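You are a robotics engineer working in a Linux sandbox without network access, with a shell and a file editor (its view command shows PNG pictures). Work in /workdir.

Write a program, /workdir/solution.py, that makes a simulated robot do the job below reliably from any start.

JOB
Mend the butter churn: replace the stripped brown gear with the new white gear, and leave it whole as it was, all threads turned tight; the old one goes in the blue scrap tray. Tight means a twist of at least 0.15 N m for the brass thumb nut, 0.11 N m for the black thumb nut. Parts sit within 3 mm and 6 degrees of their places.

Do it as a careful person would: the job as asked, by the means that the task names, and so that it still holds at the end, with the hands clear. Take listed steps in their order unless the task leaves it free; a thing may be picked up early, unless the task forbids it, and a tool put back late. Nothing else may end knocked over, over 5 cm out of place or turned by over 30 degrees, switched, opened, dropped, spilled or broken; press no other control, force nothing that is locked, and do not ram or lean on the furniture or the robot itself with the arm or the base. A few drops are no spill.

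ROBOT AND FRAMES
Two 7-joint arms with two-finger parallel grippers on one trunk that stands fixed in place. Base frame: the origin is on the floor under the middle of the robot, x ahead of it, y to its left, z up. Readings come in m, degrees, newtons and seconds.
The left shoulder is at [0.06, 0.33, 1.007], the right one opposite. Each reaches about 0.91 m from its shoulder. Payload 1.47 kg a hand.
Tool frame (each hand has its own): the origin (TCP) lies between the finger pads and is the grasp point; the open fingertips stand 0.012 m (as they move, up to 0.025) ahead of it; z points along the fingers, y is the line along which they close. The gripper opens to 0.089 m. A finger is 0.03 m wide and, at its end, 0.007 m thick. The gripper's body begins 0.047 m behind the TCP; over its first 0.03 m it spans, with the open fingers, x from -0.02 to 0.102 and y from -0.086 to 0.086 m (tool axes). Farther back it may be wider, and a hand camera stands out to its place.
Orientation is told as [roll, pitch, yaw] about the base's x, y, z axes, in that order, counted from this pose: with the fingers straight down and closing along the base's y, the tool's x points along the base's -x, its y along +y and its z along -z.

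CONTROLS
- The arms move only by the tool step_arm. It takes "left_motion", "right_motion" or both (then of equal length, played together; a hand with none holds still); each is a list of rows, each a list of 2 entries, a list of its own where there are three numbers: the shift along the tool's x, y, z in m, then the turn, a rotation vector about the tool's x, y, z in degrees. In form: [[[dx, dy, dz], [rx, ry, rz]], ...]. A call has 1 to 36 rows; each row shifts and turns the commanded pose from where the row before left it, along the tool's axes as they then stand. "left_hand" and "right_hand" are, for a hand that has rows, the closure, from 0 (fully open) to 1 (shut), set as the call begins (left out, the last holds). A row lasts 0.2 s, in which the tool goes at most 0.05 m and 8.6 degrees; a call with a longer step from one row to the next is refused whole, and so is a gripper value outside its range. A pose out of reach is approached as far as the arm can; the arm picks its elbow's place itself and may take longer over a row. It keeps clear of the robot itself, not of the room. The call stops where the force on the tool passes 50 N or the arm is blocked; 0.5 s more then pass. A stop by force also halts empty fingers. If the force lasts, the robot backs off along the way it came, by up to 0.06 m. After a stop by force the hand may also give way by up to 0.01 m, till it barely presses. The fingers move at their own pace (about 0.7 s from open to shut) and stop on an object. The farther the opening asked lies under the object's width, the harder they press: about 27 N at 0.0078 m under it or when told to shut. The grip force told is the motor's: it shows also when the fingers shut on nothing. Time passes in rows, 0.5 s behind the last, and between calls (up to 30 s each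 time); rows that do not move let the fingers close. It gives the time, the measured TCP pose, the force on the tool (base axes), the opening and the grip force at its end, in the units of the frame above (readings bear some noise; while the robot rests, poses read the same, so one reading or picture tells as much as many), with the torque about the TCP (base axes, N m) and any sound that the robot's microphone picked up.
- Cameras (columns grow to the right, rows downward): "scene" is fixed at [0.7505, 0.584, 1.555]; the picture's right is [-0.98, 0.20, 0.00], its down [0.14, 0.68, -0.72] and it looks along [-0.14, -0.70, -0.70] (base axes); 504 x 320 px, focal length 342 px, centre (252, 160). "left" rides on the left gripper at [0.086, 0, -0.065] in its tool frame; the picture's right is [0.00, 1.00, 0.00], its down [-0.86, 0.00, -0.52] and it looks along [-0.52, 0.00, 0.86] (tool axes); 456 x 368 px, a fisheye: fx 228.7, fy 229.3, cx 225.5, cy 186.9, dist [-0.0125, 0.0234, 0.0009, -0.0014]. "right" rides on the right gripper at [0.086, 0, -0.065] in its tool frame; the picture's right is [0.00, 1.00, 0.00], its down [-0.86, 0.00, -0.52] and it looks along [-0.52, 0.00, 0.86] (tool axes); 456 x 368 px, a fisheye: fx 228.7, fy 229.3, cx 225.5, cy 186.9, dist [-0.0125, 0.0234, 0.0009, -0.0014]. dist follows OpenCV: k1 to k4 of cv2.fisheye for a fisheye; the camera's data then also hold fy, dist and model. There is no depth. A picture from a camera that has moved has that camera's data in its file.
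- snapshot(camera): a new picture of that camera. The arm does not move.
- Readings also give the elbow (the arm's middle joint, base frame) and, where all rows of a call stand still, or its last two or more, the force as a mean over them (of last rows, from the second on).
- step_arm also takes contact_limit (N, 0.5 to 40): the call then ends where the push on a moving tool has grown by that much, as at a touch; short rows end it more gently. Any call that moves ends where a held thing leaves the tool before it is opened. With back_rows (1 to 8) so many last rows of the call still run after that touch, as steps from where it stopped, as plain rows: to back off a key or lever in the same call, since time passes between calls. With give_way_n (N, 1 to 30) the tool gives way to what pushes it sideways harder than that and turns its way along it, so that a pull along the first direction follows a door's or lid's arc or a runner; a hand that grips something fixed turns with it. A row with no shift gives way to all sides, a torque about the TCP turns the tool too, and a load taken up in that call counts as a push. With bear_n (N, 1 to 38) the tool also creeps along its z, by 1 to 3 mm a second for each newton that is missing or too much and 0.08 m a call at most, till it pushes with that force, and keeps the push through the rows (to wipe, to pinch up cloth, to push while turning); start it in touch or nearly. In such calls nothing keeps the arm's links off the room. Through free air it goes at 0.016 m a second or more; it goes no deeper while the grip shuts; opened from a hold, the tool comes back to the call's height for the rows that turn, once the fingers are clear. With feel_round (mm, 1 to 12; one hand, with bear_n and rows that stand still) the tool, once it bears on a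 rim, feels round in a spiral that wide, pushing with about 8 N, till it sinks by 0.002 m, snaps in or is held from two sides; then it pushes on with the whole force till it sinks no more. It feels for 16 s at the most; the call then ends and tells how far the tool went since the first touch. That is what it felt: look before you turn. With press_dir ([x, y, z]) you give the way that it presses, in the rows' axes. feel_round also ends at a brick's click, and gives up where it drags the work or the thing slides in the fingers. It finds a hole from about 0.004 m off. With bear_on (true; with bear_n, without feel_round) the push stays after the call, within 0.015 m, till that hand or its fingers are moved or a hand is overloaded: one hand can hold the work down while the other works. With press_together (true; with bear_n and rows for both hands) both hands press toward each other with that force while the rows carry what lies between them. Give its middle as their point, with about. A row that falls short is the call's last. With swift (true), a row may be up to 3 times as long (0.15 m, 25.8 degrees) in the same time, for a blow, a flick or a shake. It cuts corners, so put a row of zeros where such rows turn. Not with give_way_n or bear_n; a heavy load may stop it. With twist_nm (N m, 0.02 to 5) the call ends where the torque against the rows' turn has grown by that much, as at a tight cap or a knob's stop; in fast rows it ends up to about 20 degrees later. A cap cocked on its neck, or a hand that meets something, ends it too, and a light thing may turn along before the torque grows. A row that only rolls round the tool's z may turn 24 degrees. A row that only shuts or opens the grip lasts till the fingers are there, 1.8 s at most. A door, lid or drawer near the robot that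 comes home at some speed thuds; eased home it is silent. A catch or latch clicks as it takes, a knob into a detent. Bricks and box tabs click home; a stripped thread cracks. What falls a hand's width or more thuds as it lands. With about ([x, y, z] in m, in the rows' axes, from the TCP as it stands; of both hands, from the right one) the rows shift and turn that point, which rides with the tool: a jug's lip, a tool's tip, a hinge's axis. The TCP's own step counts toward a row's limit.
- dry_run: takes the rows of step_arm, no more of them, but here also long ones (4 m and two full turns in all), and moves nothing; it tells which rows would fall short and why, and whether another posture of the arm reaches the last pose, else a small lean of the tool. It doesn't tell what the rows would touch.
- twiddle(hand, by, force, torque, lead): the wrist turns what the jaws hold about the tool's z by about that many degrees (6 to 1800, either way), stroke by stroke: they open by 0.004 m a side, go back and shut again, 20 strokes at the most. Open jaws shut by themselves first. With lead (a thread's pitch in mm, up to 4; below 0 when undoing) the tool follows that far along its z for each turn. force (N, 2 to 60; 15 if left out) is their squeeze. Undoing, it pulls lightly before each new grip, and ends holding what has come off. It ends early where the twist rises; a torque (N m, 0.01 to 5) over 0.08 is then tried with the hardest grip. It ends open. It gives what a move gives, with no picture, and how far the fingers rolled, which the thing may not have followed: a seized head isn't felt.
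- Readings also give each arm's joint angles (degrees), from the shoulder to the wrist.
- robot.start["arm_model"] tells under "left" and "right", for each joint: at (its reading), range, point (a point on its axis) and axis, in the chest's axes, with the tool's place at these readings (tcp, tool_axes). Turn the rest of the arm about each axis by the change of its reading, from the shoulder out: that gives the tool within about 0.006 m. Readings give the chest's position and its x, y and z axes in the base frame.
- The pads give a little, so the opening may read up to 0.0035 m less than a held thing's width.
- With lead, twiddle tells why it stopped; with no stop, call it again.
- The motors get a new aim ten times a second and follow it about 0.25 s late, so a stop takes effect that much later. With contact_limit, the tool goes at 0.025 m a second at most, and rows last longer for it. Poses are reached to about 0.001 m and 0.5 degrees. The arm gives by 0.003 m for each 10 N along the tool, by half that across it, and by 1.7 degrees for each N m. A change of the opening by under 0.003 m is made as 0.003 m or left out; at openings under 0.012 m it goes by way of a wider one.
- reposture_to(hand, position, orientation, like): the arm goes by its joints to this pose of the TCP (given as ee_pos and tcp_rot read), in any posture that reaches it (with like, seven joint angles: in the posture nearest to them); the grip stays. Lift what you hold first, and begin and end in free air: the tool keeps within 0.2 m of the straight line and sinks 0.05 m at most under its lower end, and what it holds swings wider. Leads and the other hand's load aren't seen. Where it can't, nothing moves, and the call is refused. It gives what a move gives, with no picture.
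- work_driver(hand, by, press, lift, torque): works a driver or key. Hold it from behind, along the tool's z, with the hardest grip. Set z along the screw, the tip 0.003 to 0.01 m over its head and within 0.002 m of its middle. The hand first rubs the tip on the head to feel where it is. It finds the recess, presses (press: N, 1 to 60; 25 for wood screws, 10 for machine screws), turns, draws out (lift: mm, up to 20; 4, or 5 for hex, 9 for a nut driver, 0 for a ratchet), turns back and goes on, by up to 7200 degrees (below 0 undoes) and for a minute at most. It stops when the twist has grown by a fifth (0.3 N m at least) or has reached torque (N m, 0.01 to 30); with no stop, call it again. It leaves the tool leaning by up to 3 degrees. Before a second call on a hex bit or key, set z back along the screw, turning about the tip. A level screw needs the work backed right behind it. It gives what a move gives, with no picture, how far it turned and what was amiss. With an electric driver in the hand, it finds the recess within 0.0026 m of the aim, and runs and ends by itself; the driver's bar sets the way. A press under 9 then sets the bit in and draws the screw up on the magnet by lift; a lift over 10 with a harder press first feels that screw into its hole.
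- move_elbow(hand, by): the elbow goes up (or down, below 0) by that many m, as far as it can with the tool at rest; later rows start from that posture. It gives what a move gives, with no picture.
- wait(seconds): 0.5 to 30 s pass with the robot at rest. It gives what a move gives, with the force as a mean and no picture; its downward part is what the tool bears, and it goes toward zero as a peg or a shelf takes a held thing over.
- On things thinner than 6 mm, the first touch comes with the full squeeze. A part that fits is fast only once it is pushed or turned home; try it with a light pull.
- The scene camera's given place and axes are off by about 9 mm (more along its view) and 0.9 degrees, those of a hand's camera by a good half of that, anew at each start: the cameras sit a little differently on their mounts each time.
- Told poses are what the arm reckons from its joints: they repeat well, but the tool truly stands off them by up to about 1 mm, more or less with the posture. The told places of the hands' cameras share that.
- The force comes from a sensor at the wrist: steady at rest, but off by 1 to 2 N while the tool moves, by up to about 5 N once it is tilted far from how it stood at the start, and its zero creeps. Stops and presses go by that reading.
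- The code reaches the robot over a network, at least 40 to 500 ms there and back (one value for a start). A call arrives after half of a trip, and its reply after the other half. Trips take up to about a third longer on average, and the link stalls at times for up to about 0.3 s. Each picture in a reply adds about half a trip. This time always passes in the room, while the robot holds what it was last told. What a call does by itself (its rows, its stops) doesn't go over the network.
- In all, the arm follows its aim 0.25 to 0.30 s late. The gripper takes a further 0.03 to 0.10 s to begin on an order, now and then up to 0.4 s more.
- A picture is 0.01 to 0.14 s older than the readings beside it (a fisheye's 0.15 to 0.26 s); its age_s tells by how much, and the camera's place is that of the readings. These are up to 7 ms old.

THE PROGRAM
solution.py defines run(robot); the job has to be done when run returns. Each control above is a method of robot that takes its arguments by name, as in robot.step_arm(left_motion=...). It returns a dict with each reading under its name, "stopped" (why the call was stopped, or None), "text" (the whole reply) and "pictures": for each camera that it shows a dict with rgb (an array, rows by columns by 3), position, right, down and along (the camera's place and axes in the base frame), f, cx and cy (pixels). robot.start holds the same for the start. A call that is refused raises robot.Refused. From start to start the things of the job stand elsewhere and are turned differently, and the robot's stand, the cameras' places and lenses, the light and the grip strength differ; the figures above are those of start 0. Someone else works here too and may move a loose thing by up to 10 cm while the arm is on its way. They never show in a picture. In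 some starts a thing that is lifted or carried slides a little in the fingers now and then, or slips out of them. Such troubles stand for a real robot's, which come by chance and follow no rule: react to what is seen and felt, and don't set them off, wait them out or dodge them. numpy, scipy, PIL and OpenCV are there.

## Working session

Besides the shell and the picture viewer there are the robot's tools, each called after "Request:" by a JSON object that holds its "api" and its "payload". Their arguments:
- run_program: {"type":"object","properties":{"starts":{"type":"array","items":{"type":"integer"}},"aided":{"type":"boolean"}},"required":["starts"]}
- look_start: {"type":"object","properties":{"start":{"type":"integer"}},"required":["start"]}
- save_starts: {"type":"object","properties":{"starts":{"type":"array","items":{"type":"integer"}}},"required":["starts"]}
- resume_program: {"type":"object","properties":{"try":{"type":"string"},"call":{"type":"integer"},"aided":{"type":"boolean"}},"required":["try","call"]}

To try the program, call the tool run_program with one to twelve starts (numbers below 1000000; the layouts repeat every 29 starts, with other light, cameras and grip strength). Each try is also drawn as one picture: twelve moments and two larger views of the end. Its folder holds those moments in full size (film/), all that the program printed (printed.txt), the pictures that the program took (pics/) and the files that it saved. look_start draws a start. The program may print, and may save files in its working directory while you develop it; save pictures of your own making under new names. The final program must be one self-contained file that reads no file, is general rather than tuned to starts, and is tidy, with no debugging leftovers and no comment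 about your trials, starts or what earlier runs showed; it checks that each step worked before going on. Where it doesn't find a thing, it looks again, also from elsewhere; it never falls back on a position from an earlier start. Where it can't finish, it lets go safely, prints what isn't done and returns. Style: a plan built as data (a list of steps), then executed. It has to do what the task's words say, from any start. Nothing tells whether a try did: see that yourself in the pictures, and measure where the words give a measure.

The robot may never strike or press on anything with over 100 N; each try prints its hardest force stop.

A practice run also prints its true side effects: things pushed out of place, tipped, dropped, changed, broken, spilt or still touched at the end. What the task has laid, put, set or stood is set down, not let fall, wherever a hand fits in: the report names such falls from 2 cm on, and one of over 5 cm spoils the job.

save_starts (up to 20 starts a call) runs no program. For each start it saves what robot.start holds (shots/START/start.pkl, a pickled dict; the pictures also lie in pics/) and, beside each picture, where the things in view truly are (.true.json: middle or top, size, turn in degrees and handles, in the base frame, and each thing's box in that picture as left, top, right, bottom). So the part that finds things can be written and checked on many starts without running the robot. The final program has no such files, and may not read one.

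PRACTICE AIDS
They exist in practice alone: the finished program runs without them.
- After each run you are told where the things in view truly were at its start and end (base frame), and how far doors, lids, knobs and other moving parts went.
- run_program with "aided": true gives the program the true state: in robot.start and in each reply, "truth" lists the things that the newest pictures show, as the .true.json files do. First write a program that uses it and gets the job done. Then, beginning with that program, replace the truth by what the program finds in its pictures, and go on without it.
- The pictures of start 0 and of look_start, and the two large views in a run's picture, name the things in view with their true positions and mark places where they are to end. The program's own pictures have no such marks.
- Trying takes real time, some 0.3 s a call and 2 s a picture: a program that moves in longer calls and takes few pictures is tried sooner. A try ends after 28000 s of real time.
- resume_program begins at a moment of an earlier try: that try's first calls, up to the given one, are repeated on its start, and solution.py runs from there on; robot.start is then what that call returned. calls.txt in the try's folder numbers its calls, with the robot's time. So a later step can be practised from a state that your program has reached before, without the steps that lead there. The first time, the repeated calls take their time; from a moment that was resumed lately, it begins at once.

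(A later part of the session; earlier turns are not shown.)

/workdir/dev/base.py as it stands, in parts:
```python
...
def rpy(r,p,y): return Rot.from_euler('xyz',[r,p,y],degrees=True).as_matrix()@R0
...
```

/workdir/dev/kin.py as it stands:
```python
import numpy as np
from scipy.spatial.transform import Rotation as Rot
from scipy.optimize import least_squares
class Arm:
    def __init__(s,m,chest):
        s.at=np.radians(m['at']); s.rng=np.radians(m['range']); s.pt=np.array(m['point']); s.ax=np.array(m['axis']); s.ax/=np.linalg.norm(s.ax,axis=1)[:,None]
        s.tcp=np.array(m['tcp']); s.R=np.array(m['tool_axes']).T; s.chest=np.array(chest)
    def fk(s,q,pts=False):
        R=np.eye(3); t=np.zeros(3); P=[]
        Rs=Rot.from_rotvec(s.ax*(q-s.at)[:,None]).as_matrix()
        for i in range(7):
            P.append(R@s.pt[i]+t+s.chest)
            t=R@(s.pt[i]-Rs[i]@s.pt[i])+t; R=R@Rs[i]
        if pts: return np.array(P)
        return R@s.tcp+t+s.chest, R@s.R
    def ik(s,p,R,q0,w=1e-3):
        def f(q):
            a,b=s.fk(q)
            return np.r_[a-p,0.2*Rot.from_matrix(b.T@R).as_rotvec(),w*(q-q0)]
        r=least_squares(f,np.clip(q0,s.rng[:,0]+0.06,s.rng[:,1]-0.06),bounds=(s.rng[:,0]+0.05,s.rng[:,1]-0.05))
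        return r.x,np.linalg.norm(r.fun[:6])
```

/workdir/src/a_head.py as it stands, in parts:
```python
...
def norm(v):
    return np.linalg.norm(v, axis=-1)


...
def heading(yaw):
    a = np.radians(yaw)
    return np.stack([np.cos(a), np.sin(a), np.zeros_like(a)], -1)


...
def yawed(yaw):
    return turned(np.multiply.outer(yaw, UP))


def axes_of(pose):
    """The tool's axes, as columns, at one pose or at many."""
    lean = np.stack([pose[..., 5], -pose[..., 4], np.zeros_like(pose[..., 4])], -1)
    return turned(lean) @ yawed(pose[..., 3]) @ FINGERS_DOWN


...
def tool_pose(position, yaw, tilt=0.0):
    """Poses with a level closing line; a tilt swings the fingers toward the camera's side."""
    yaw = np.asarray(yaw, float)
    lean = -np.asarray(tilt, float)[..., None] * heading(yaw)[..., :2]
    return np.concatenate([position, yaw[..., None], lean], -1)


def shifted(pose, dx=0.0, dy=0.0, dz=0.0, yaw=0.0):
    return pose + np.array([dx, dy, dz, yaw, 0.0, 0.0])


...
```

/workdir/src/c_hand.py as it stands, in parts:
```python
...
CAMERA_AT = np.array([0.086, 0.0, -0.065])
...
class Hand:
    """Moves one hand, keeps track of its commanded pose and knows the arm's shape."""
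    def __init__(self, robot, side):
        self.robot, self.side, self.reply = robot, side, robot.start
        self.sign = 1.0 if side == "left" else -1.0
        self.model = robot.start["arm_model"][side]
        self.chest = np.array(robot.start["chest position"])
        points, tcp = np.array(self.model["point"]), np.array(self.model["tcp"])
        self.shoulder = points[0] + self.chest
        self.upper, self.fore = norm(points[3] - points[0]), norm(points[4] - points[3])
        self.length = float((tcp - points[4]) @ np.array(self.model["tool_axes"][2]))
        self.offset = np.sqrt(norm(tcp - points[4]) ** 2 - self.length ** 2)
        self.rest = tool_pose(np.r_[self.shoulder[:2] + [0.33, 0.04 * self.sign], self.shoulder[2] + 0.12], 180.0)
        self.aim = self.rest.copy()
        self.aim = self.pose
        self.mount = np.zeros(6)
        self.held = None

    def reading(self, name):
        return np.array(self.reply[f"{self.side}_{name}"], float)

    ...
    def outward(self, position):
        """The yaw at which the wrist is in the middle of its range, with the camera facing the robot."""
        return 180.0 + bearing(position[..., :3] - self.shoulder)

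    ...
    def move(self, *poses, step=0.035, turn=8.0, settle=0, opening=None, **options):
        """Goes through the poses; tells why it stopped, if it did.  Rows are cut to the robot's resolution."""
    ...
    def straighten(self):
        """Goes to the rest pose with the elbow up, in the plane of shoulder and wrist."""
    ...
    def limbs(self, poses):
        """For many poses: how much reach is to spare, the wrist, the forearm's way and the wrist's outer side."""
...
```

View /tmp/m.png

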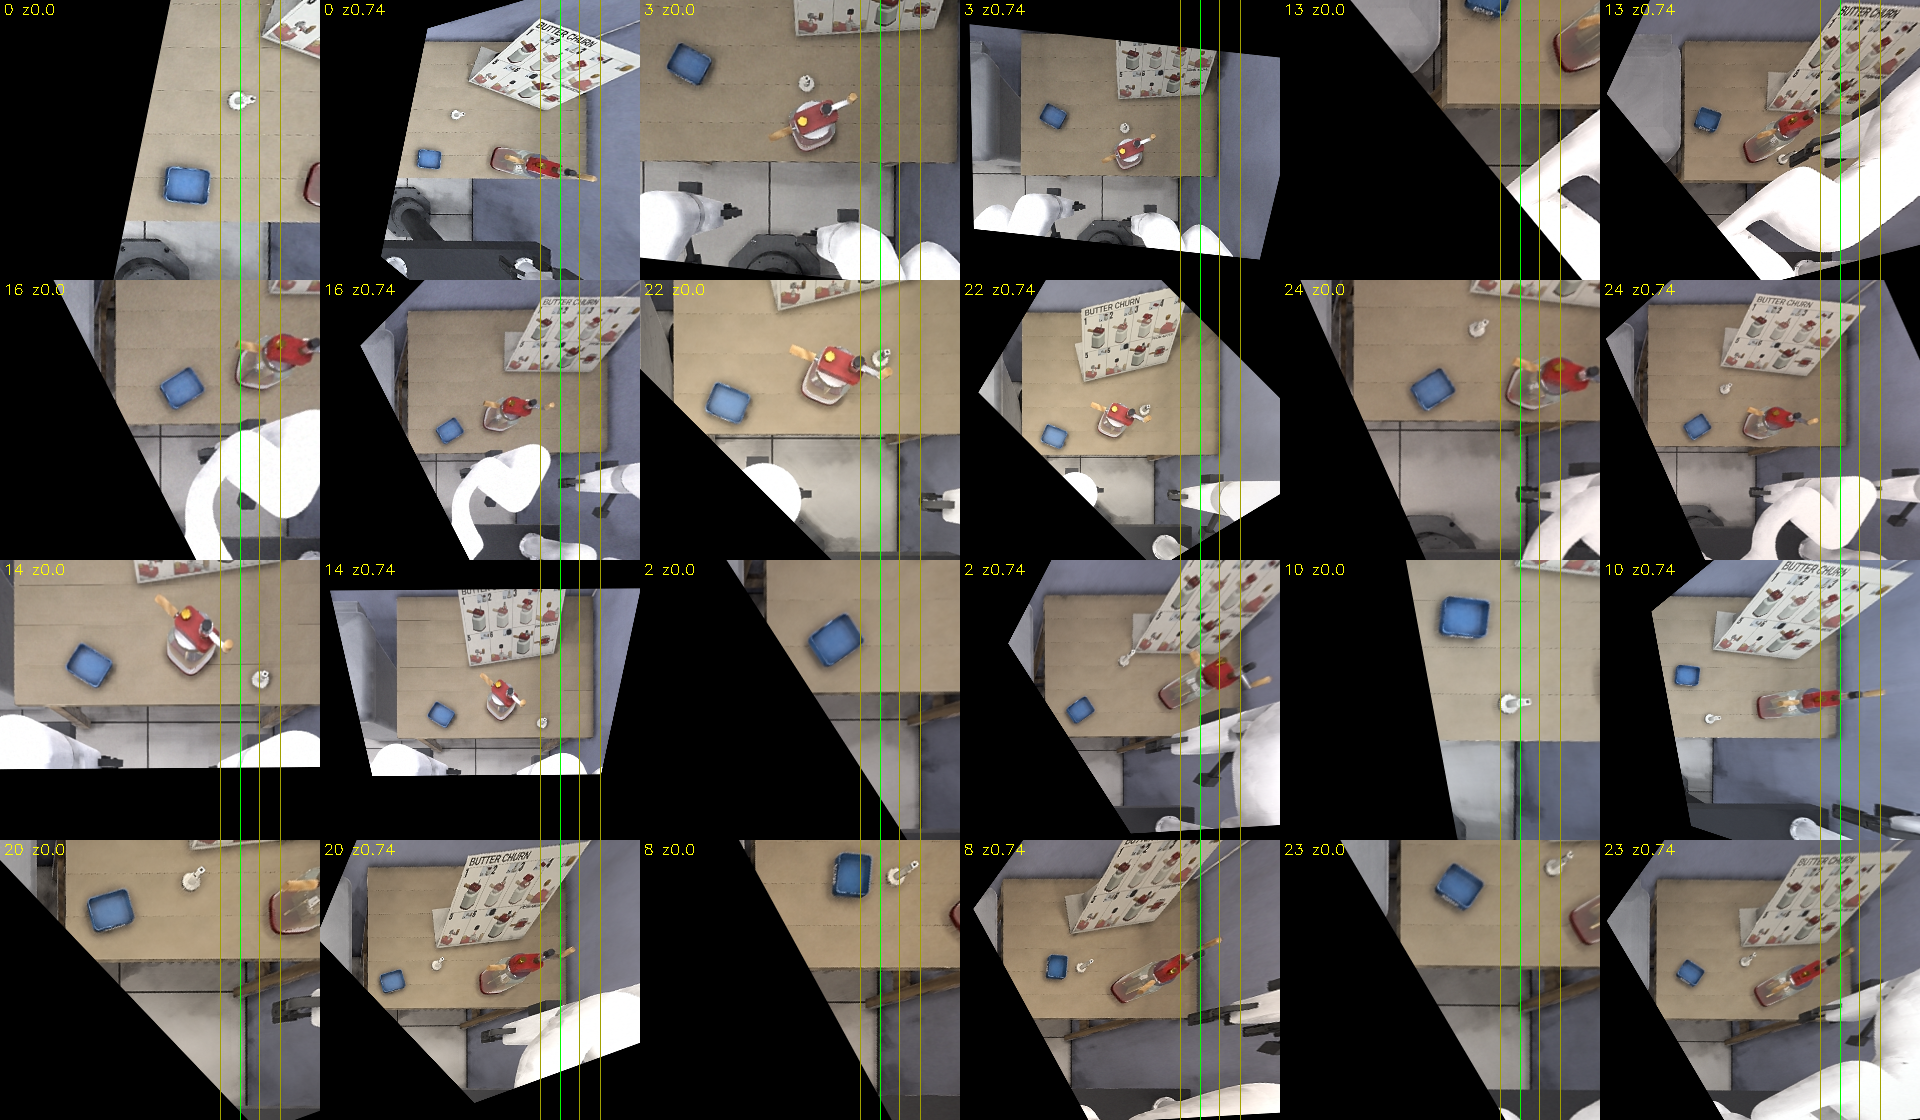

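View /tmp/m2.png

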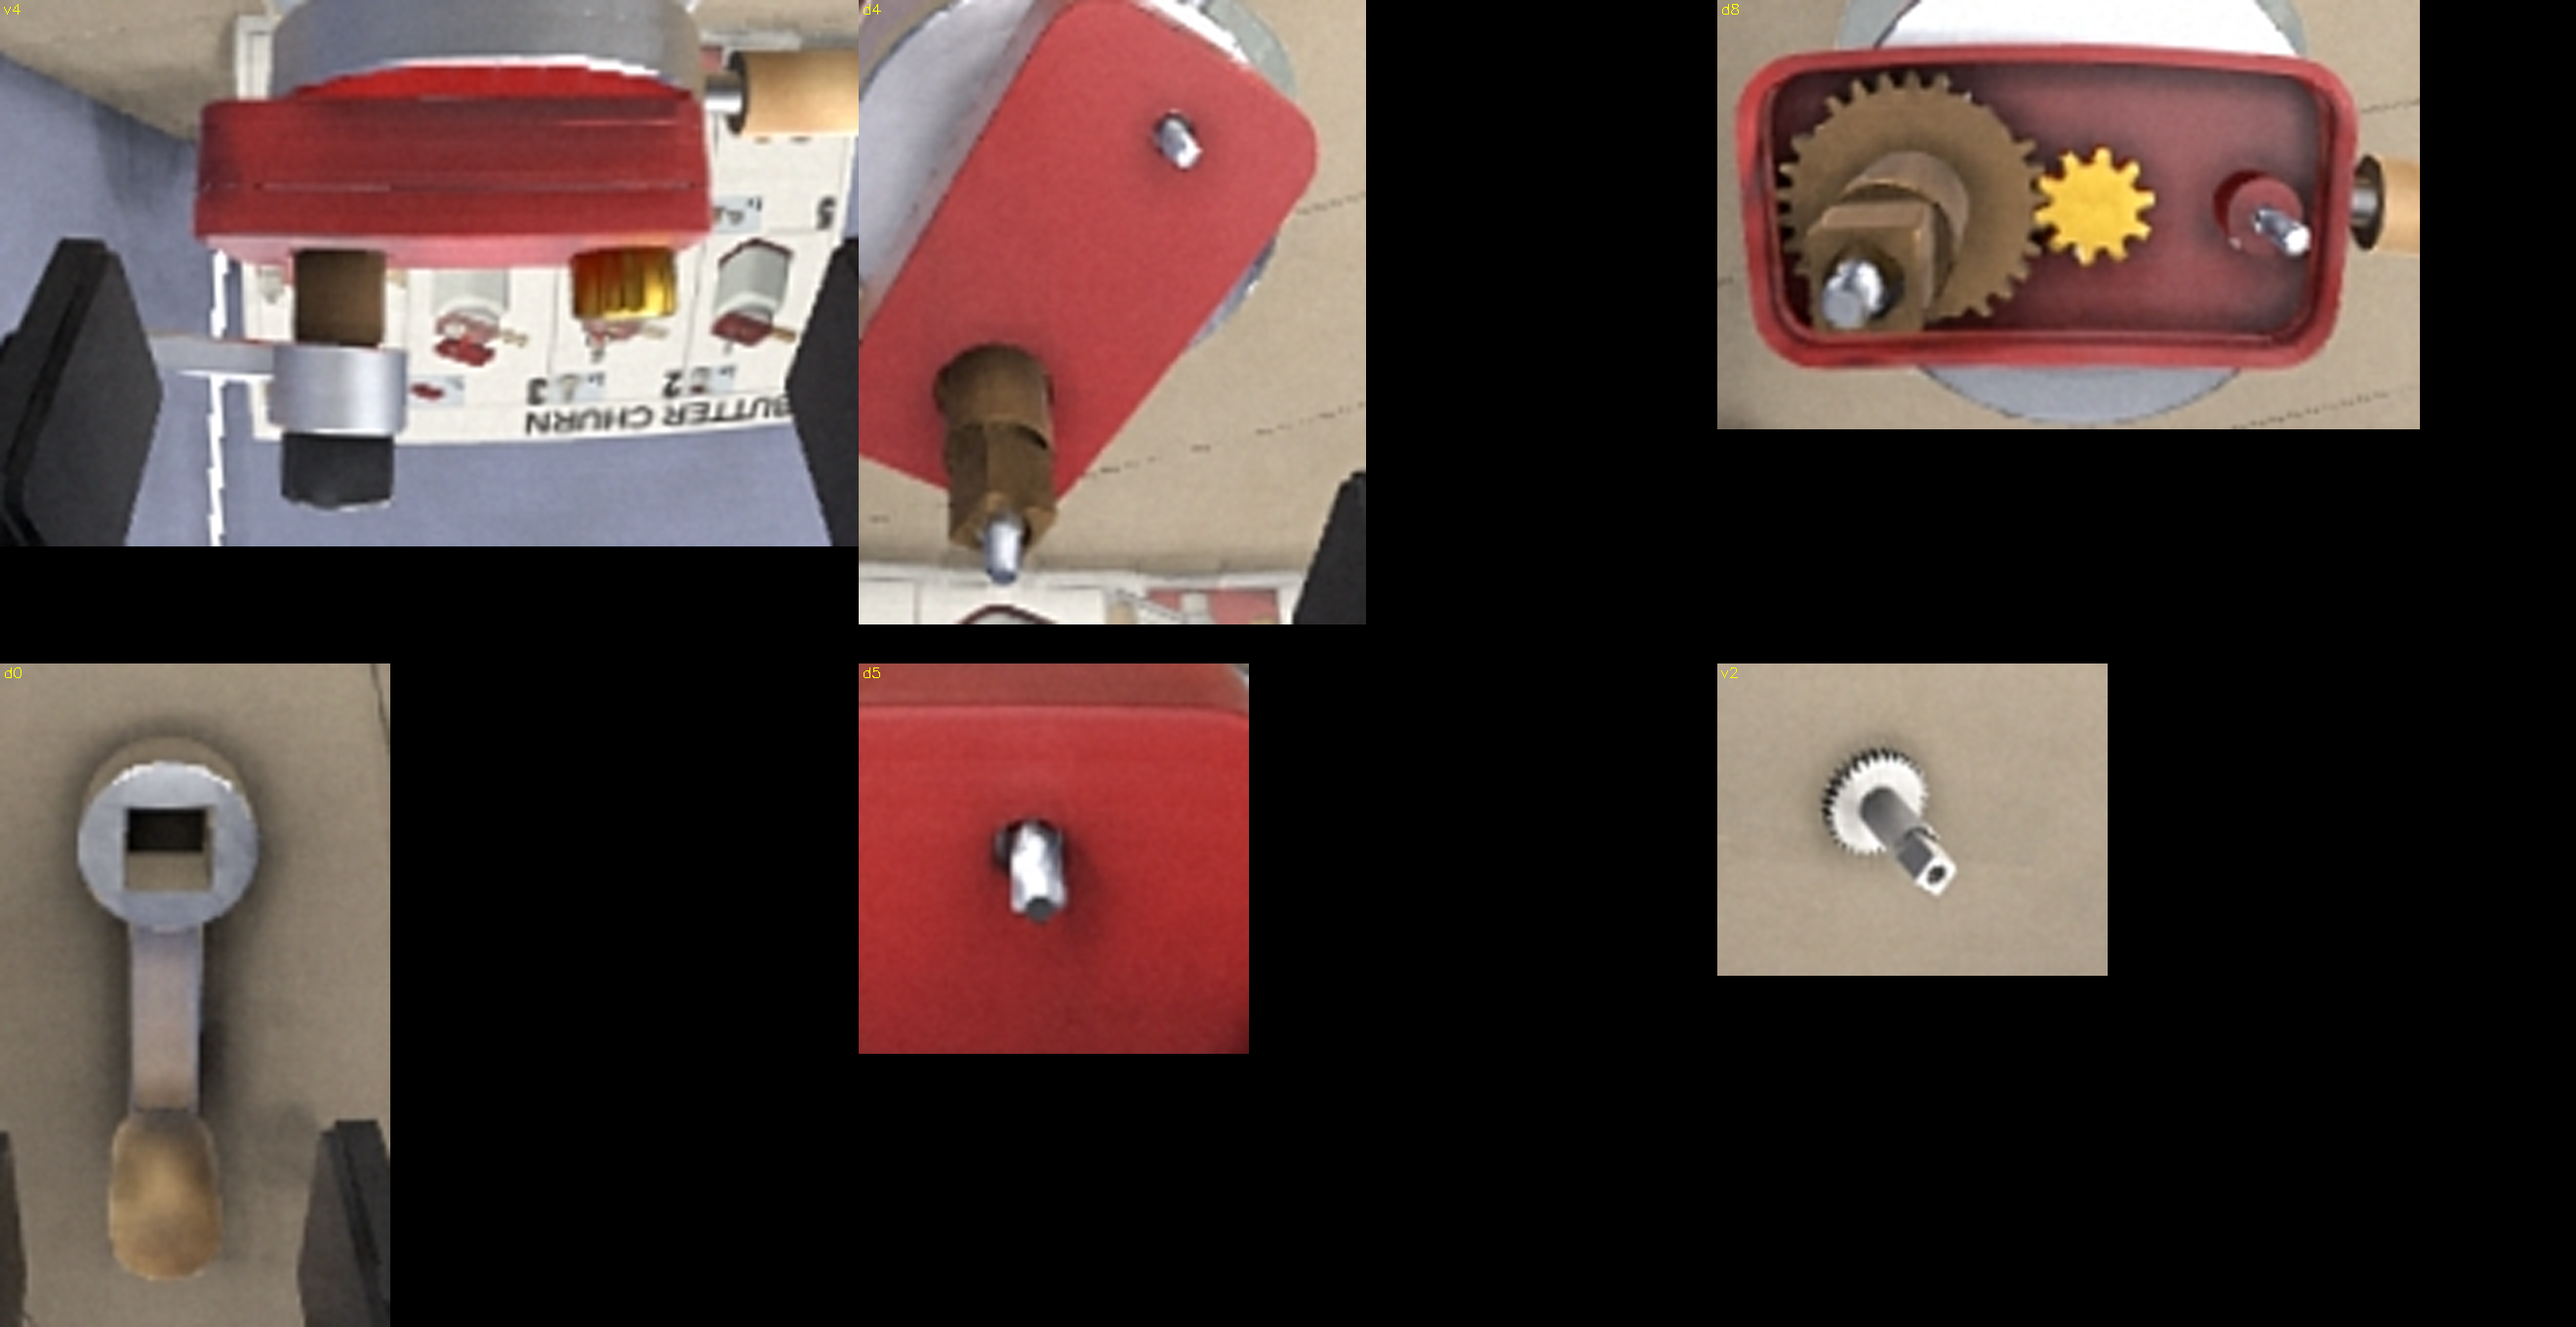

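```bash
cd /workdir && cat > /tmp/st.py <<'E'
import pickle,numpy as np,sys
sys.path.insert(0,'dev')
from kin import Arm
from base import rpy
np.set_printoptions(precision=2,suppress=True,linewidth=200)
for i in range(29):
    s=pickle.load(open(f'shots/{i}/start.pkl','rb'))
    o=f'{i:2d} '
    for h,sg in (('right',-1),('left',1)):
        A=Arm(s['arm_model'][h],s['chest position']); q0=np.radians(s[h+'_joint angles'])
        q,e=A.ik(np.array([0.39,0.28*sg,1.127]),rpy(0,0,180),np.radians([0,-10,0,110,0,80,0]))
        P=np.array([np.vstack([A.fk(q0+(q-q0)*t,True),A.fk(q0+(q-q0)*t)[0]]) for t in np.linspace(0,1,30)])
        o+=f"| {np.degrees(q0).round().astype(int)} tcp{np.array(s[h+'_ee_pos'])} y0 {(P[0,:,1]*sg).max():.2f} ymax {(P[:,:,1]*sg).max():.2f} x {P[:,-1,0].max():.2f} z {P[:,-1,2].min():.2f}"
    print(o)
print(np.degrees(q), s['arm_model']['right']['range'])
E
python3 /tmp/st.py
```

```text
 0 | [  84  -34  -47  100  -25  103 -143] tcp[ 0.42 -0.26  1.17] y0 0.49 ymax 0.49 x 0.42 z 1.13| [  44  -13   -6  108   -1   85 -141] tcp[0.38 0.08 1.11] y0 0.38 ymax 0.38 x 0.40 z 1.11
 1 | [  20  -33    2  112    1  100 -159] tcp[ 0.32 -0.22  1.17] y0 0.38 ymax 0.38 x 0.39 z 1.13| [  39  -17   -3  113   -1   84 -144] tcp[0.38 0.11 1.1 ] y0 0.39 ymax 0.39 x 0.40 z 1.10
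 2 | [-66 -34  33 104  18 104 148] tcp[ 0.38 -0.39  1.18] y0 0.39 ymax 0.39 x 0.39 z 1.13| [  41   -6    1  107    0   79 -138] tcp[0.39 0.03 1.07] y0 0.35 ymax 0.36 x 0.41 z 1.07
 3 | [  65  -35  -25  114  -14   98 -138] tcp[ 0.34 -0.2   1.15] y0 0.48 ymax 0.48 x 0.39 z 1.13| [  41  -12   -3  105   -1   88 -142] tcp[0.38 0.08 1.12] y0 0.37 ymax 0.37 x 0.40 z 1.12
 4 | [-64 -45  41 107  29 108 157] tcp[ 0.38 -0.27  1.17] y0 0.33 ymax 0.34 x 0.39 z 1.13| [  43  -13    5   95    1   98 -132] tcp[0.32 0.03 1.18] y0 0.37 ymax 0.37 x 0.39 z 1.13
 5 | [  63  -44  -23  116  -16  105 -138] tcp[ 0.3  -0.25  1.17] y0 0.51 ymax 0.51 x 0.39 z 1.13| [  12    6   21   82   -2   92 -147] tcp[0.49 0.07 1.13] y0 0.33 ymax 0.34 x 0.49 z 1.13
 6 | [-54 -45  40 120  27  97 160] tcp[ 0.38 -0.27  1.11] y0 0.33 ymax 0.34 x 0.39 z 1.10| [  33   -9    4   88    0  101 -143] tcp[0.38 0.08 1.2 ] y0 0.35 ymax 0.36 x 0.40 z 1.13
 7 | [  70  -36  -26  106  -16  107 -136] tcp[ 0.33 -0.22  1.19] y0 0.49 ymax 0.49 x 0.39 z 1.13| [  -3    9   43   70   -6  103 -142] tcp[0.46 0.06 1.2 ] y0 0.33 ymax 0.34 x 0.46 z 1.13
 8 | [  31  -26   -1  120    0   86 -150] tcp[ 0.36 -0.16  1.1 ] y0 0.40 ymax 0.40 x 0.39 z 1.10| [  60  -19  -21  100   -7   98 -140] tcp[0.37 0.13 1.18] y0 0.41 ymax 0.41 x 0.39 z 1.13
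 9 | [  44  -30  -23  122  -11   86 -155] tcp[ 0.39 -0.25  1.09] y0 0.43 ymax 0.43 x 0.39 z 1.09| [  34   -8    4   92    1   97 -142] tcp[0.39 0.07 1.18] y0 0.35 ymax 0.36 x 0.40 z 1.13
10 | [  19  -32    2  108    1  104 -159] tcp[ 0.32 -0.22  1.19] y0 0.38 ymax 0.38 x 0.39 z 1.13| [  66  -23  -25  105  -10   96 -138] tcp[0.37 0.14 1.16] y0 0.44 ymax 0.44 x 0.39 z 1.13
11 | [  57  -36  -30  117  -17   95 -150] tcp[ 0.37 -0.27  1.13] y0 0.47 ymax 0.47 x 0.39 z 1.13| [  46  -16   -8  111   -2   85 -142] tcp[0.38 0.1  1.1 ] y0 0.39 ymax 0.39 x 0.40 z 1.10
12 | [  63  -46  -22  114  -16  109 -138] tcp[ 0.29 -0.26  1.18] y0 0.52 ymax 0.52 x 0.39 z 1.13| [  32    8    8   85   -1   87 -140] tcp[0.46 0.01 1.1 ] y0 0.33 ymax 0.35 x 0.47 z 1.10
13 | [  67  -32  -26  109  -14  100 -137] tcp[ 0.34 -0.19  1.17] y0 0.48 ymax 0.48 x 0.39 z 1.13| [  75  -30  -30  107  -15   99 -134] tcp[0.35 0.17 1.17] y0 0.47 ymax 0.47 x 0.39 z 1.13
14 | [  62  -45  -22  117  -16  105 -138] tcp[ 0.3  -0.25  1.16] y0 0.51 ymax 0.51 x 0.39 z 1.13| [  44  -14    4   99    1   94 -132] tcp[0.32 0.03 1.16] y0 0.38 ymax 0.38 x 0.39 z 1.13
15 | [  53  -29  -28  119  -13   87 -151] tcp[ 0.4  -0.24  1.1 ] y0 0.44 ymax 0.44 x 0.40 z 1.10| [  16    6   20   72   -2  102 -145] tcp[0.46 0.06 1.19] y0 0.33 ymax 0.34 x 0.46 z 1.13
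16 | [  66  -34  -25  112  -14   99 -138] tcp[ 0.34 -0.19  1.16] y0 0.48 ymax 0.48 x 0.39 z 1.13| [  52  -18  -14  105   -4   93 -142] tcp[0.37 0.12 1.15] y0 0.40 ymax 0.40 x 0.39 z 1.13
17 | [  70  -30  -27  103  -14  104 -137] tcp[ 0.34 -0.19  1.19] y0 0.47 ymax 0.47 x 0.39 z 1.13| [  33  -10    6  107    1   83 -141] tcp[0.39 0.06 1.09] y0 0.36 ymax 0.36 x 0.41 z 1.09
18 | [  37  -38  -10  120   -6   98 -152] tcp[ 0.31 -0.24  1.15] y0 0.44 ymax 0.44 x 0.39 z 1.13| [  41  -13   -3  105   -1   87 -142] tcp[0.38 0.08 1.12] y0 0.37 ymax 0.37 x 0.40 z 1.12
19 | [  59  -44  -20  115  -15  107 -140] tcp[ 0.3  -0.26  1.17] y0 0.51 ymax 0.51 x 0.39 z 1.13| [  31   -6    7   85    1  101 -142] tcp[0.39 0.07 1.2 ] y0 0.35 ymax 0.35 x 0.40 z 1.13
20 | [  34  -24   -4  104   -2  100 -150] tcp[ 0.35 -0.17  1.18] y0 0.40 ymax 0.40 x 0.39 z 1.13| [  62  -27  -23  110  -10   95 -139] tcp[0.36 0.16 1.15] y0 0.45 ymax 0.45 x 0.39 z 1.13
21 | [  75  -43  -39  117  -26   98 -140] tcp[ 0.38 -0.26  1.12] y0 0.52 ymax 0.52 x 0.39 z 1.12| [  37  -10    2  104    0   86 -141] tcp[0.39 0.06 1.11] y0 0.36 ymax 0.36 x 0.41 z 1.11
22 | [  67  -31  -26  106  -13  102 -138] tcp[ 0.34 -0.19  1.18] y0 0.47 ymax 0.47 x 0.39 z 1.13| [  76  -27  -31  104  -14   99 -135] tcp[0.36 0.16 1.17] y0 0.46 ymax 0.46 x 0.39 z 1.13
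23 | [  66  -25  -25  104  -10   99 -138] tcp[ 0.36 -0.16  1.18] y0 0.44 ymax 0.44 x 0.39 z 1.13| [  43  -14   -5  106   -1   88 -142] tcp[0.38 0.09 1.12] y0 0.38 ymax 0.38 x 0.40 z 1.12
24 | [  47  -21  -12  103   -4   97 -145] tcp[ 0.36 -0.15  1.17] y0 0.41 ymax 0.41 x 0.39 z 1.13| [  67  -27  -25  101  -12  103 -139] tcp[0.35 0.18 1.2 ] y0 0.45 ymax 0.45 x 0.39 z 1.13
25 | [  69  -34  -27  109  -15  101 -136] tcp[ 0.34 -0.19  1.17] y0 0.48 ymax 0.48 x 0.39 z 1.13| [  43  -13   -5   97   -1   96 -143] tcp[0.38 0.1  1.17] y0 0.37 ymax 0.37 x 0.40 z 1.13
26 | [  51  -41  -28  122  -18   96 -152] tcp[ 0.36 -0.3   1.12] y0 0.48 ymax 0.48 x 0.39 z 1.12| [  36   -8    5  109    1   79 -140] tcp[0.39 0.04 1.07] y0 0.35 ymax 0.36 x 0.41 z 1.07
27 | [  69  -36  -26  105  -15  107 -137] tcp[ 0.33 -0.21  1.2 ] y0 0.49 ymax 0.49 x 0.39 z 1.13| [  29    6    9   87   -1   88 -142] tcp[0.46 0.03 1.11] y0 0.33 ymax 0.35 x 0.46 z 1.11
28 | [  70  -30  -27  102  -14  105 -137] tcp[ 0.34 -0.19  1.2 ] y0 0.47 ymax 0.47 x 0.39 z 1.13| [  53  -17  -15   98   -4   99 -143] tcp[0.37 0.13 1.19] y0 0.40 ymax 0.40 x 0.39 z 1.13
[  2.35 -26.63   4.5  115.89   2.02  90.68   6.4 ] [[-175.0, 175.0], [-116.0, 118.0], [-175.0, 175.0], [-3.0, 181.0], [-175.0, 175.0], [-95.0, 178.0], [-175.0, 175.0]]
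```

```bash
cd /workdir && sed -n '/^def run/,$p' runs/017_start0/solution.py | cut -c1-200; cut -c1-330 runs/017_start0/printed.txt | tail -32; echo; grep -h -A1 twiddle runs/00[5-9]*/printed.txt | cut -c1-420 | head -24
```

```text
def run(robot):
    b=B(robot); h='right'
    def grip(c): b.call('step_arm',False,right_motion=[Z],right_hand=c)
    def rep(*n):
        r=b.snap(h,'g%d'%b.n); b.n+=1; print('      ',[tp(r,k) for k in n],tp(r,'butter churn'))
    def roll(a,dz=0,rate=24,show=False,**k):
        n=int(np.ceil(abs(a)/rate)); return b.call('step_arm',show,right_motion=[[[0,0,dz/n],[0,0,a/n]]]*n,**k)
    grip(0.62); roll(-120)
    for tq in [0.12,0.15,0.18,0.21,0.25,0.3,0.4,0.6]:
        r=b.call('twiddle',hand=h,by=180,lead=1.0,torque=tq,force=30); rep('brass thumb nut')
    print([k for k in r.keys() if not k.startswith('left')])
>> twiddle {'hand': 'right', 'by': 180, 'lead': 1.0, 'torque': 0.12, 'force': 30}
   time: 1003.2 | p: [0.6261 -0.1897 0.9499] | r: [-0.2 0.2 -135.0] | force: [-0.1 -0.2 -0.2] | mean force: [-0.08 -0.27 -0.15] | tq: [0.04 -0.01 0.01] | w: 0.0361 | gf: 0.1 | fingers rolled: 0.0 | strokes: 2 | stopped: the twist at the wrist rose to the torque asked for
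       [([0.626, -0.19, 0.929], 59.0, 0)] ([0.626, -0.188, 0.855], -106.0, 0)
>> twiddle {'hand': 'right', 'by': 180, 'lead': 1.0, 'torque': 0.15, 'force': 30}
   time: 1015.2 | p: [0.6261 -0.1897 0.9499] | r: [-0.2 0.2 -135.5] | force: [0.0 -0.1 -0.3] | mean force: [-0.1 -0.22 -0.3] | tq: [0.01 0.0 0.01] | w: 0.0361 | gf: 0.2 | fingers rolled: 1.0 | strokes: 2 | stopped: the twist at the wrist rose to the torque asked for
       [([0.626, -0.19, 0.929], 59.0, 0)] ([0.626, -0.188, 0.855], -106.0, 0)
>> twiddle {'hand': 'right', 'by': 180, 'lead': 1.0, 'torque': 0.18, 'force': 30}
   time: 1029.5 | p: [0.6263 -0.1897 0.9499] | r: [-0.1 0.2 -159.0] | force: [0.0 -0.2 -0.4] | mean force: [-0.07 -0.17 -0.35] | tq: [0.02 0.0 0.01] | w: 0.0368 | gf: 0.1 | fingers rolled: 21.0 | strokes: 2 | stopped: the twist at the wrist rose to the torque asked for
       [([0.626, -0.19, 0.929], 58.0, 0)] ([0.626, -0.188, 0.855], -106.0, 0)
>> twiddle {'hand': 'right', 'by': 180, 'lead': 1.0, 'torque': 0.21, 'force': 30}
   time: 1041.8 | p: [0.6264 -0.1897 0.9499] | r: [-0.1 0.2 -158.8] | force: [0.1 -0.3 -0.2] | mean force: [-0.08 -0.25 -0.36] | tq: [0.06 0.02 0.01] | w: 0.0357 | gf: 0.0 | fingers rolled: 0.0 | strokes: 2 | stopped: the twist at the wrist rose to the torque asked for
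       [([0.626, -0.19, 0.929], 58.0, 0)] ([0.626, -0.188, 0.855], -106.0, 0)
>> twiddle {'hand': 'right', 'by': 180, 'lead': 1.0, 'torque': 0.25, 'force': 30}
   time: 1054.0 | p: [0.6265 -0.1897 0.95] | r: [-0.1 0.3 -161.3] | force: [0.0 -0.3 -0.5] | mean force: [-0.13 -0.13 -0.48] | tq: [0.05 0.01 0.0] | w: 0.0357 | gf: 0.2 | fingers rolled: 1.0 | strokes: 2 | stopped: the twist at the wrist rose to the torque asked for
       [([0.626, -0.19, 0.929], 58.0, 0)] ([0.626, -0.188, 0.855], -106.0, 0)
>> twiddle {'hand': 'right', 'by': 180, 'lead': 1.0, 'torque': 0.3, 'force': 30}
   time: 1074.2 | p: [0.626 -0.1904 0.9501] | r: [-0.2 0.3 -161.3] | force: [-0.1 -0.1 -0.5] | mean force: [-0.08 0.0 -0.44] | tq: [0.02 0.0 0.0] | w: 0.0357 | gf: 0.0 | fingers rolled: 180.0 | strokes: 3
       [([0.626, -0.189, 0.929], 57.0, 0)] ([0.626, -0.188, 0.855], -106.0, 0)
>> twiddle {'hand': 'right', 'by': 180, 'lead': 1.0, 'torque': 0.4, 'force': 30}
   time: 1094.7 | p: [0.6261 -0.1904 0.9497] | r: [-0.3 0.3 -161.1] | force: [0.0 0.0 -0.6] | mean force: [0.03 -0.1 -0.42] | tq: [-0.01 0.02 0.0] | w: 0.0357 | gf: 0.1 | fingers rolled: 180.0 | strokes: 3
       [([0.627, -0.19, 0.929], 54.0, 0)] ([0.627, -0.188, 0.855], -108.0, 0)
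>> twiddle {'hand': 'right', 'by': 180, 'lead': 1.0, 'torque': 0.6, 'force': 30}
   time: 1114.6 | p: [0.6262 -0.1899 0.95] | r: [-0.4 0.5 -161.2] | force: [-0.1 -0.3 -0.5] | mean force: [0.78 -0.43 -0.61] | tq: [0.04 0.0 0.01] | w: 0.0357 | gf: 0.0 | fingers rolled: 180.0 | strokes: 3
       [([0.627, -0.19, 0.929], 53.0, 0)] ([0.627, -0.189, 0.855], -108.0, 0)
['stopped', 'text', 'time', 'right_ee_pos', 'right_tcp_rot', 'right_force', 'right_mean force', 'right_ft_torque', 'right_gripper_width', 'right_grip_force', 'right_joint angles', 'right_elbow', 'chest position', 'chest axes', 'fingers rolled', 'strokes', 'truth', 'pictures']

>> twiddle {'hand': 'right', 'by': -720, 'lead': -1.0, 'torque': 0.5, 'force': 30}
   time: 148.4 | p: [0.6087 -0.2511 0.9936] | r: [-0.4 -0.5 -106.0] | force: [0.1 0.0 -0.1] | mean force: [0.06 -0.01 -0.22] | tq: [-0.01 0.02 0.01] | w: 0.0375 | gf: 0.1 | fingers rolled: -720.0 | strokes: 6
--
>> twiddle {'hand': 'right', 'by': -720, 'lead': -1.0, 'torque': 0.5, 'force': 30}
   time: 211.4 | p: [0.6089 -0.2506 0.9958] | r: [0.4 -1.1 -106.0] | force: [0.0 0.1 -0.1] | mean force: [-0.03 0.06 -0.09] | tq: [-0.01 0.02 0.01] | w: 0.0375 | gf: 0.1 | fingers rolled: -720.0 | strokes: 6
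--
>> twiddle {'hand': 'right', 'by': -720, 'lead': -1.0, 'torque': 0.5, 'force': 30}
   time: 245.1 | p: [0.6081 -0.2505 1.0023] | r: [-0.2 -0.4 -6.1] | force: [-0.1 0.0 -0.6] | tq: [0.01 -0.01 0.02] | w: 0.0248 | gf: 26.6 | fingers rolled: -460.0 | strokes: 4 | stopped: it has come off its thread and is still held
--
>> twiddle {'hand': 'right', 'by': -1080, 'lead': -1.0, 'torque': 0.5, 'force': 30}
   time: 375.2 | p: [0.6267 -0.1902 0.9511] | r: [0.3 0.1 13.7] | force: [-0.3 0.2 -0.3] | mean force: [-0.18 0.16 -0.34] | tq: [-0.02 -0.04 0.01] | w: 0.0357 | gf: 0.0 | fingers rolled: -840.0 | strokes: 6
--
>> twiddle {'hand': 'right', 'by': -1080, 'lead': -1.0, 'torque': 0.5, 'force': 30}
   time: 450.2 | p: [0.6255 -0.1903 0.9532] | r: [-0.3 0.9 13.8] | force: [0.2 0.1 -0.1] | mean force: [0.13 0.06 -0.21] | tq: [-0.02 0.05 0.01] | w: 0.0357 | gf: 0.2 | fingers rolled: -900.0 | strokes: 6
--
>> twiddle {'hand': 'right', 'by': -1080, 'lead': -1.0, 'torque': 0.5, 'force': 30}
   time: 513.5 | p: [0.6243 -0.1942 0.9548] | r: [-0.8 0.7 13.7] | force: [0.2 0.1 -0.2] | mean force: [0.07 0.0 -0.26] | tq: [-0.02 0.03 0.01] | w: 0.0361 | gf: 0.1 | fingers rolled: -720.0 | strokes: 5
--
>> twiddle {'hand': 'right', 'by': -1080, 'lead': -1.0, 'torque': 0.5, 'force': 30}
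   time: 531.4 | p: [0.6321 -0.1913 0.96] | r: [-0.9 0.7 13.8] | force: [0.3 -0.1 -0.8] | tq: [0.01 0.04 0.0] | w: 0.0237 | gf: 27.1 | fingers rolled: -180.0 | strokes: 2 | stopped: it has come off its thread and is still held
--
>> twiddle {'hand': 'right', 'by': -140, 'lead': -1.0, 'torque': 0.5, 'force': 30}
   time: 488.7 | p: [0.6261 -0.1898 0.9534] | r: [-0.6 0.2 -26.1] | force: [0.1 0.1 -0.3] | mean force: [0.03 0.03 -0.24] | tq: [-0.02 0.02 0.01] | w: 0.0357 | gf: 0.1 | fingers rolled: -140.0 | strokes: 3
--
```

```bash
cd /workdir && cat > src/b_things.py <<'E'
# ---------------------------------------------------------------- the things of the job


@dataclass(frozen=True)
class Solid:
    """An upright prism with rounded corners; its middle lies x along the thing's own axis."""
    x: float
    length: float
    width: float
    corner: float
    bottom: float
    top: float

    def outline(self, spacing):
        """Points round its outline, and their outward normals."""
        a, b, r = self.length / 2 - self.corner, self.width / 2 - self.corner, self.corner
        points, normals = [], []
        for k, (start, end) in enumerate([((a, -b), (a, b)), ((a, b), (-a, b)),
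                                          ((-a, b), (-a, -b)), ((-a, -b), (a, -b))]):
            start, end = np.r_[start, 0.0], np.r_[end, 0.0]
            side, arc = int(round(norm(end - start) / spacing)), int(round(np.pi / 2 * r / spacing))
            points += [start + (end - start) * (i + 0.5) / side for i in range(side)] + [end] * arc
            normals += [90.0 * k] * side + [90.0 * (k + (i + 0.5) / arc) for i in range(arc)]
        normals = heading(np.array(normals))
        return np.array(points) + r * normals + [self.x, 0.0, 0.0], normals

    def distance(self, points):
        """Signed distance of points that are given in the thing's frame."""
        x = np.abs(points[..., 0] - self.x) - self.length / 2 + self.corner
        y = np.abs(points[..., 1]) - self.width / 2 + self.corner
        flat = np.hypot(np.maximum(x, 0), np.maximum(y, 0)) + np.minimum(np.maximum(x, y), 0) - self.corner
        high = np.maximum(points[..., 2] - self.top, self.bottom - points[..., 2])
        return np.hypot(np.maximum(flat, 0), np.maximum(high, 0)) + np.minimum(np.maximum(flat, high), 0)


def cylinder(diameter, bottom, top, x=0.0):
    return Solid(x, diameter, diameter, diameter / 2, bottom, top)


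@dataclass(eq=False)
class Thing:
    name: str
    solids: tuple
    period: float = 0.0     # after this turn it may be gripped alike; 0 for a round thing
    width: float = 0.0      # between the fingers, which take it round its own origin
    grip_z: float = 0.0     # height of the TCP over its foot
    seat: tuple = ()        # x and z of its foot on the churn
    lift: float = 0.0       # how far it rises from the seat till it is free
    pitch: float = 0.0
    tight: float = 0.0
    where: str = "churn"    # or "table", "hand", "tray"
    place: np.ndarray = None

    @property
    def height(self):
        return max(solid.top for solid in self.solids)

    @property
    def reach(self):
        return max(abs(solid.x) + solid.length / 2 for solid in self.solids)

    def local(self, points, place=None):
        place = self.place if place is None else place
        return (points - place[:3]) @ yawed(place[3])

    def distance(self, points, place=None):
        points = self.local(points, place)
        return np.min([solid.distance(points) for solid in self.solids], 0)


STUD_X, POST_X = -0.0315, 0.0315
HOUSING = Solid(0.0075, 0.108, 0.058, 0.009, 0.154, 0.172)
STUD, POST = cylinder(0.005, 0.172, 0.191, STUD_X), cylinder(0.006, 0.172, 0.230, POST_X)
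GEAR = (cylinder(0.047, 0.0, 0.008), cylinder(0.0205, 0.008, 0.045), Solid(0.0, 0.014, 0.014, 0.0, 0.045, 0.06))


def make_things():
    gear = dict(solids=GEAR, width=0.0205, grip_z=0.046, seat=(POST_X, 0.160), lift=0.070)
    things = [
        Thing("churn", (Solid(0.0, 0.116, 0.116, 0.025, 0.0, 0.135), cylinder(0.098, 0.135, 0.154), HOUSING,
                        Solid(-0.087, 0.08, 0.02, 0.0, 0.152, 0.172), STUD, POST), 360.0, where="table"),
        Thing("tray", (Solid(0.0, 0.11, 0.09, 0.01, 0.0, 0.022),), 180.0, where="table"),
        Thing("white gear", where="table", **gear),
        Thing("brown gear", **gear),
        Thing("cover", (Solid(0.0, 0.108, 0.058, 0.009, 0.0, 0.010),), 180.0, 0.058, 0.0235, (HOUSING.x, 0.172), 0.058),
        Thing("crank", (cylinder(0.03, 0.0, 0.016), Solid(0.04, 0.06, 0.014, 0.0, 0.0, 0.006),
                        cylinder(0.02, 0.006, 0.045, 0.067)), 180.0, 0.03, 0.028, (POST_X, 0.205), 0.025),
        Thing("brass nut", (cylinder(0.024, 0.0, 0.015),), 0.0, 0.024, 0.028, (STUD_X, 0.182), 0.009, 0.0008, 0.15),
        Thing("black nut", (cylinder(0.025, 0.0, 0.016),), 0.0, 0.025, 0.028, (POST_X, 0.221), 0.009, 0.001, 0.11)]
    return {thing.name: thing for thing in things}


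E
cat > dev/build.py <<'E'
import sys,glob
parts=sys.argv[1:]
src=''.join(open(f).read().rstrip('\n')+'\n\n\n' for f in parts).rstrip('\n')+'\n'
open('/workdir/solution.py','w').write(src)
compile(src,'solution.py','exec'); print(len(src.splitlines()),'lines')
E
cat > dev/collect1.py <<'E'
import pickle
def view_pose(target, yaw, tilt, angle, distance):
    pose = tool_pose(np.zeros(3), yaw, tilt)
    a = np.radians(angle)
    pose[:3] = target - axes_of(pose) @ (CAMERA_AT + distance * np.array([-np.sin(a), 0, np.cos(a)]))
    return pose

def run(robot):
    R, L = Hand(robot, "right"), Hand(robot, "left")
    L.straighten(); R.straighten()
    log = []; T = {}
    def snap(h, tag):
        r = robot.snapshot(camera=h.side)
        for t in r["truth"]: T[t["name"]] = t
        log.append(dict(tag=tag, pic=r["pictures"][h.side], truth=r["truth"], pose=h.pose, aim=h.aim.copy(), opening=h.opening, side=h.side, joints=h.reading("joint angles")))
        print(tag, np.round(h.pose - h.aim, 4), h.reading("joint angles"))
    for y in (-0.33, -0.11, 0.11):
        print(R.move(tool_pose(np.array([0.57, y, 1.15]), 180.0, 30.0), settle=1)); snap(R, "survey")
    c = np.array(T["gear cover"]["centre"]) + [0, 0, 0.005]
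    out = R.outward(c)
    for yaw, opts in [(0, [(30, 5)]), (0, [(30, 33)]), (-135, [(0, 15), (0, 25), (0, 33)]), (-45, [(0, 5)]), (45, [(0, 5)]), (135, [(0, 15), (0, 25), (0, 33)])]:
        for tilt, a in opts:
            for d in (0.2, 0.19, 0.18, 0.17, 0.16):
                p = view_pose(c, out + yaw, tilt, a, d / np.cos(np.radians(a - tilt)))
                if R.limbs(p[None])[0][0] > 0.004: break
            else: continue
            break
        else:
            print("no view", yaw); continue
        if p[2] < 1.012: p[2] = 1.012
        print(yaw, tilt, a, d, R.move(p, settle=2)); snap(R, "churn")
    R.move(shifted(R.aim, dx=-0.1, dz=0.04), R.rest)
    c = np.array(T["blue scrap tray"]["centre"]); out = L.outward(c)
    for yaw, tilt, a, d in [(0, 25, 15, 0.36), (-60, 15, 5, 0.25), (60, 15, 5, 0.25)]:
        p = view_pose(c, out + yaw, tilt, a, d)
        if L.limbs(p[None])[0][0] < 0.004: print("no view", yaw); continue
        if np.linalg.norm(p[:2] - T["gear cover"]["centre"][:2]) < 0.3 and p[2] < 1.03: p[2] = 1.03
        if L.limbs(p[None])[0][0] < 0.004: print("no view", yaw); continue
        print(L.move(p, settle=2)); snap(L, "tray")
    pickle.dump(dict(log=log, start={k: v for k, v in robot.start.items() if k != "pictures"}), open("log.pkl", "wb"))
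E
sed -i 's/\[0.33, 0.04 \* self.sign\]/[0.33, -0.05 * self.sign]/' src/c_hand.py
python3 dev/build.py src/a_head.py src/b_things.py src/c_hand.py dev/collect1.py
```

```text
401 lines
```

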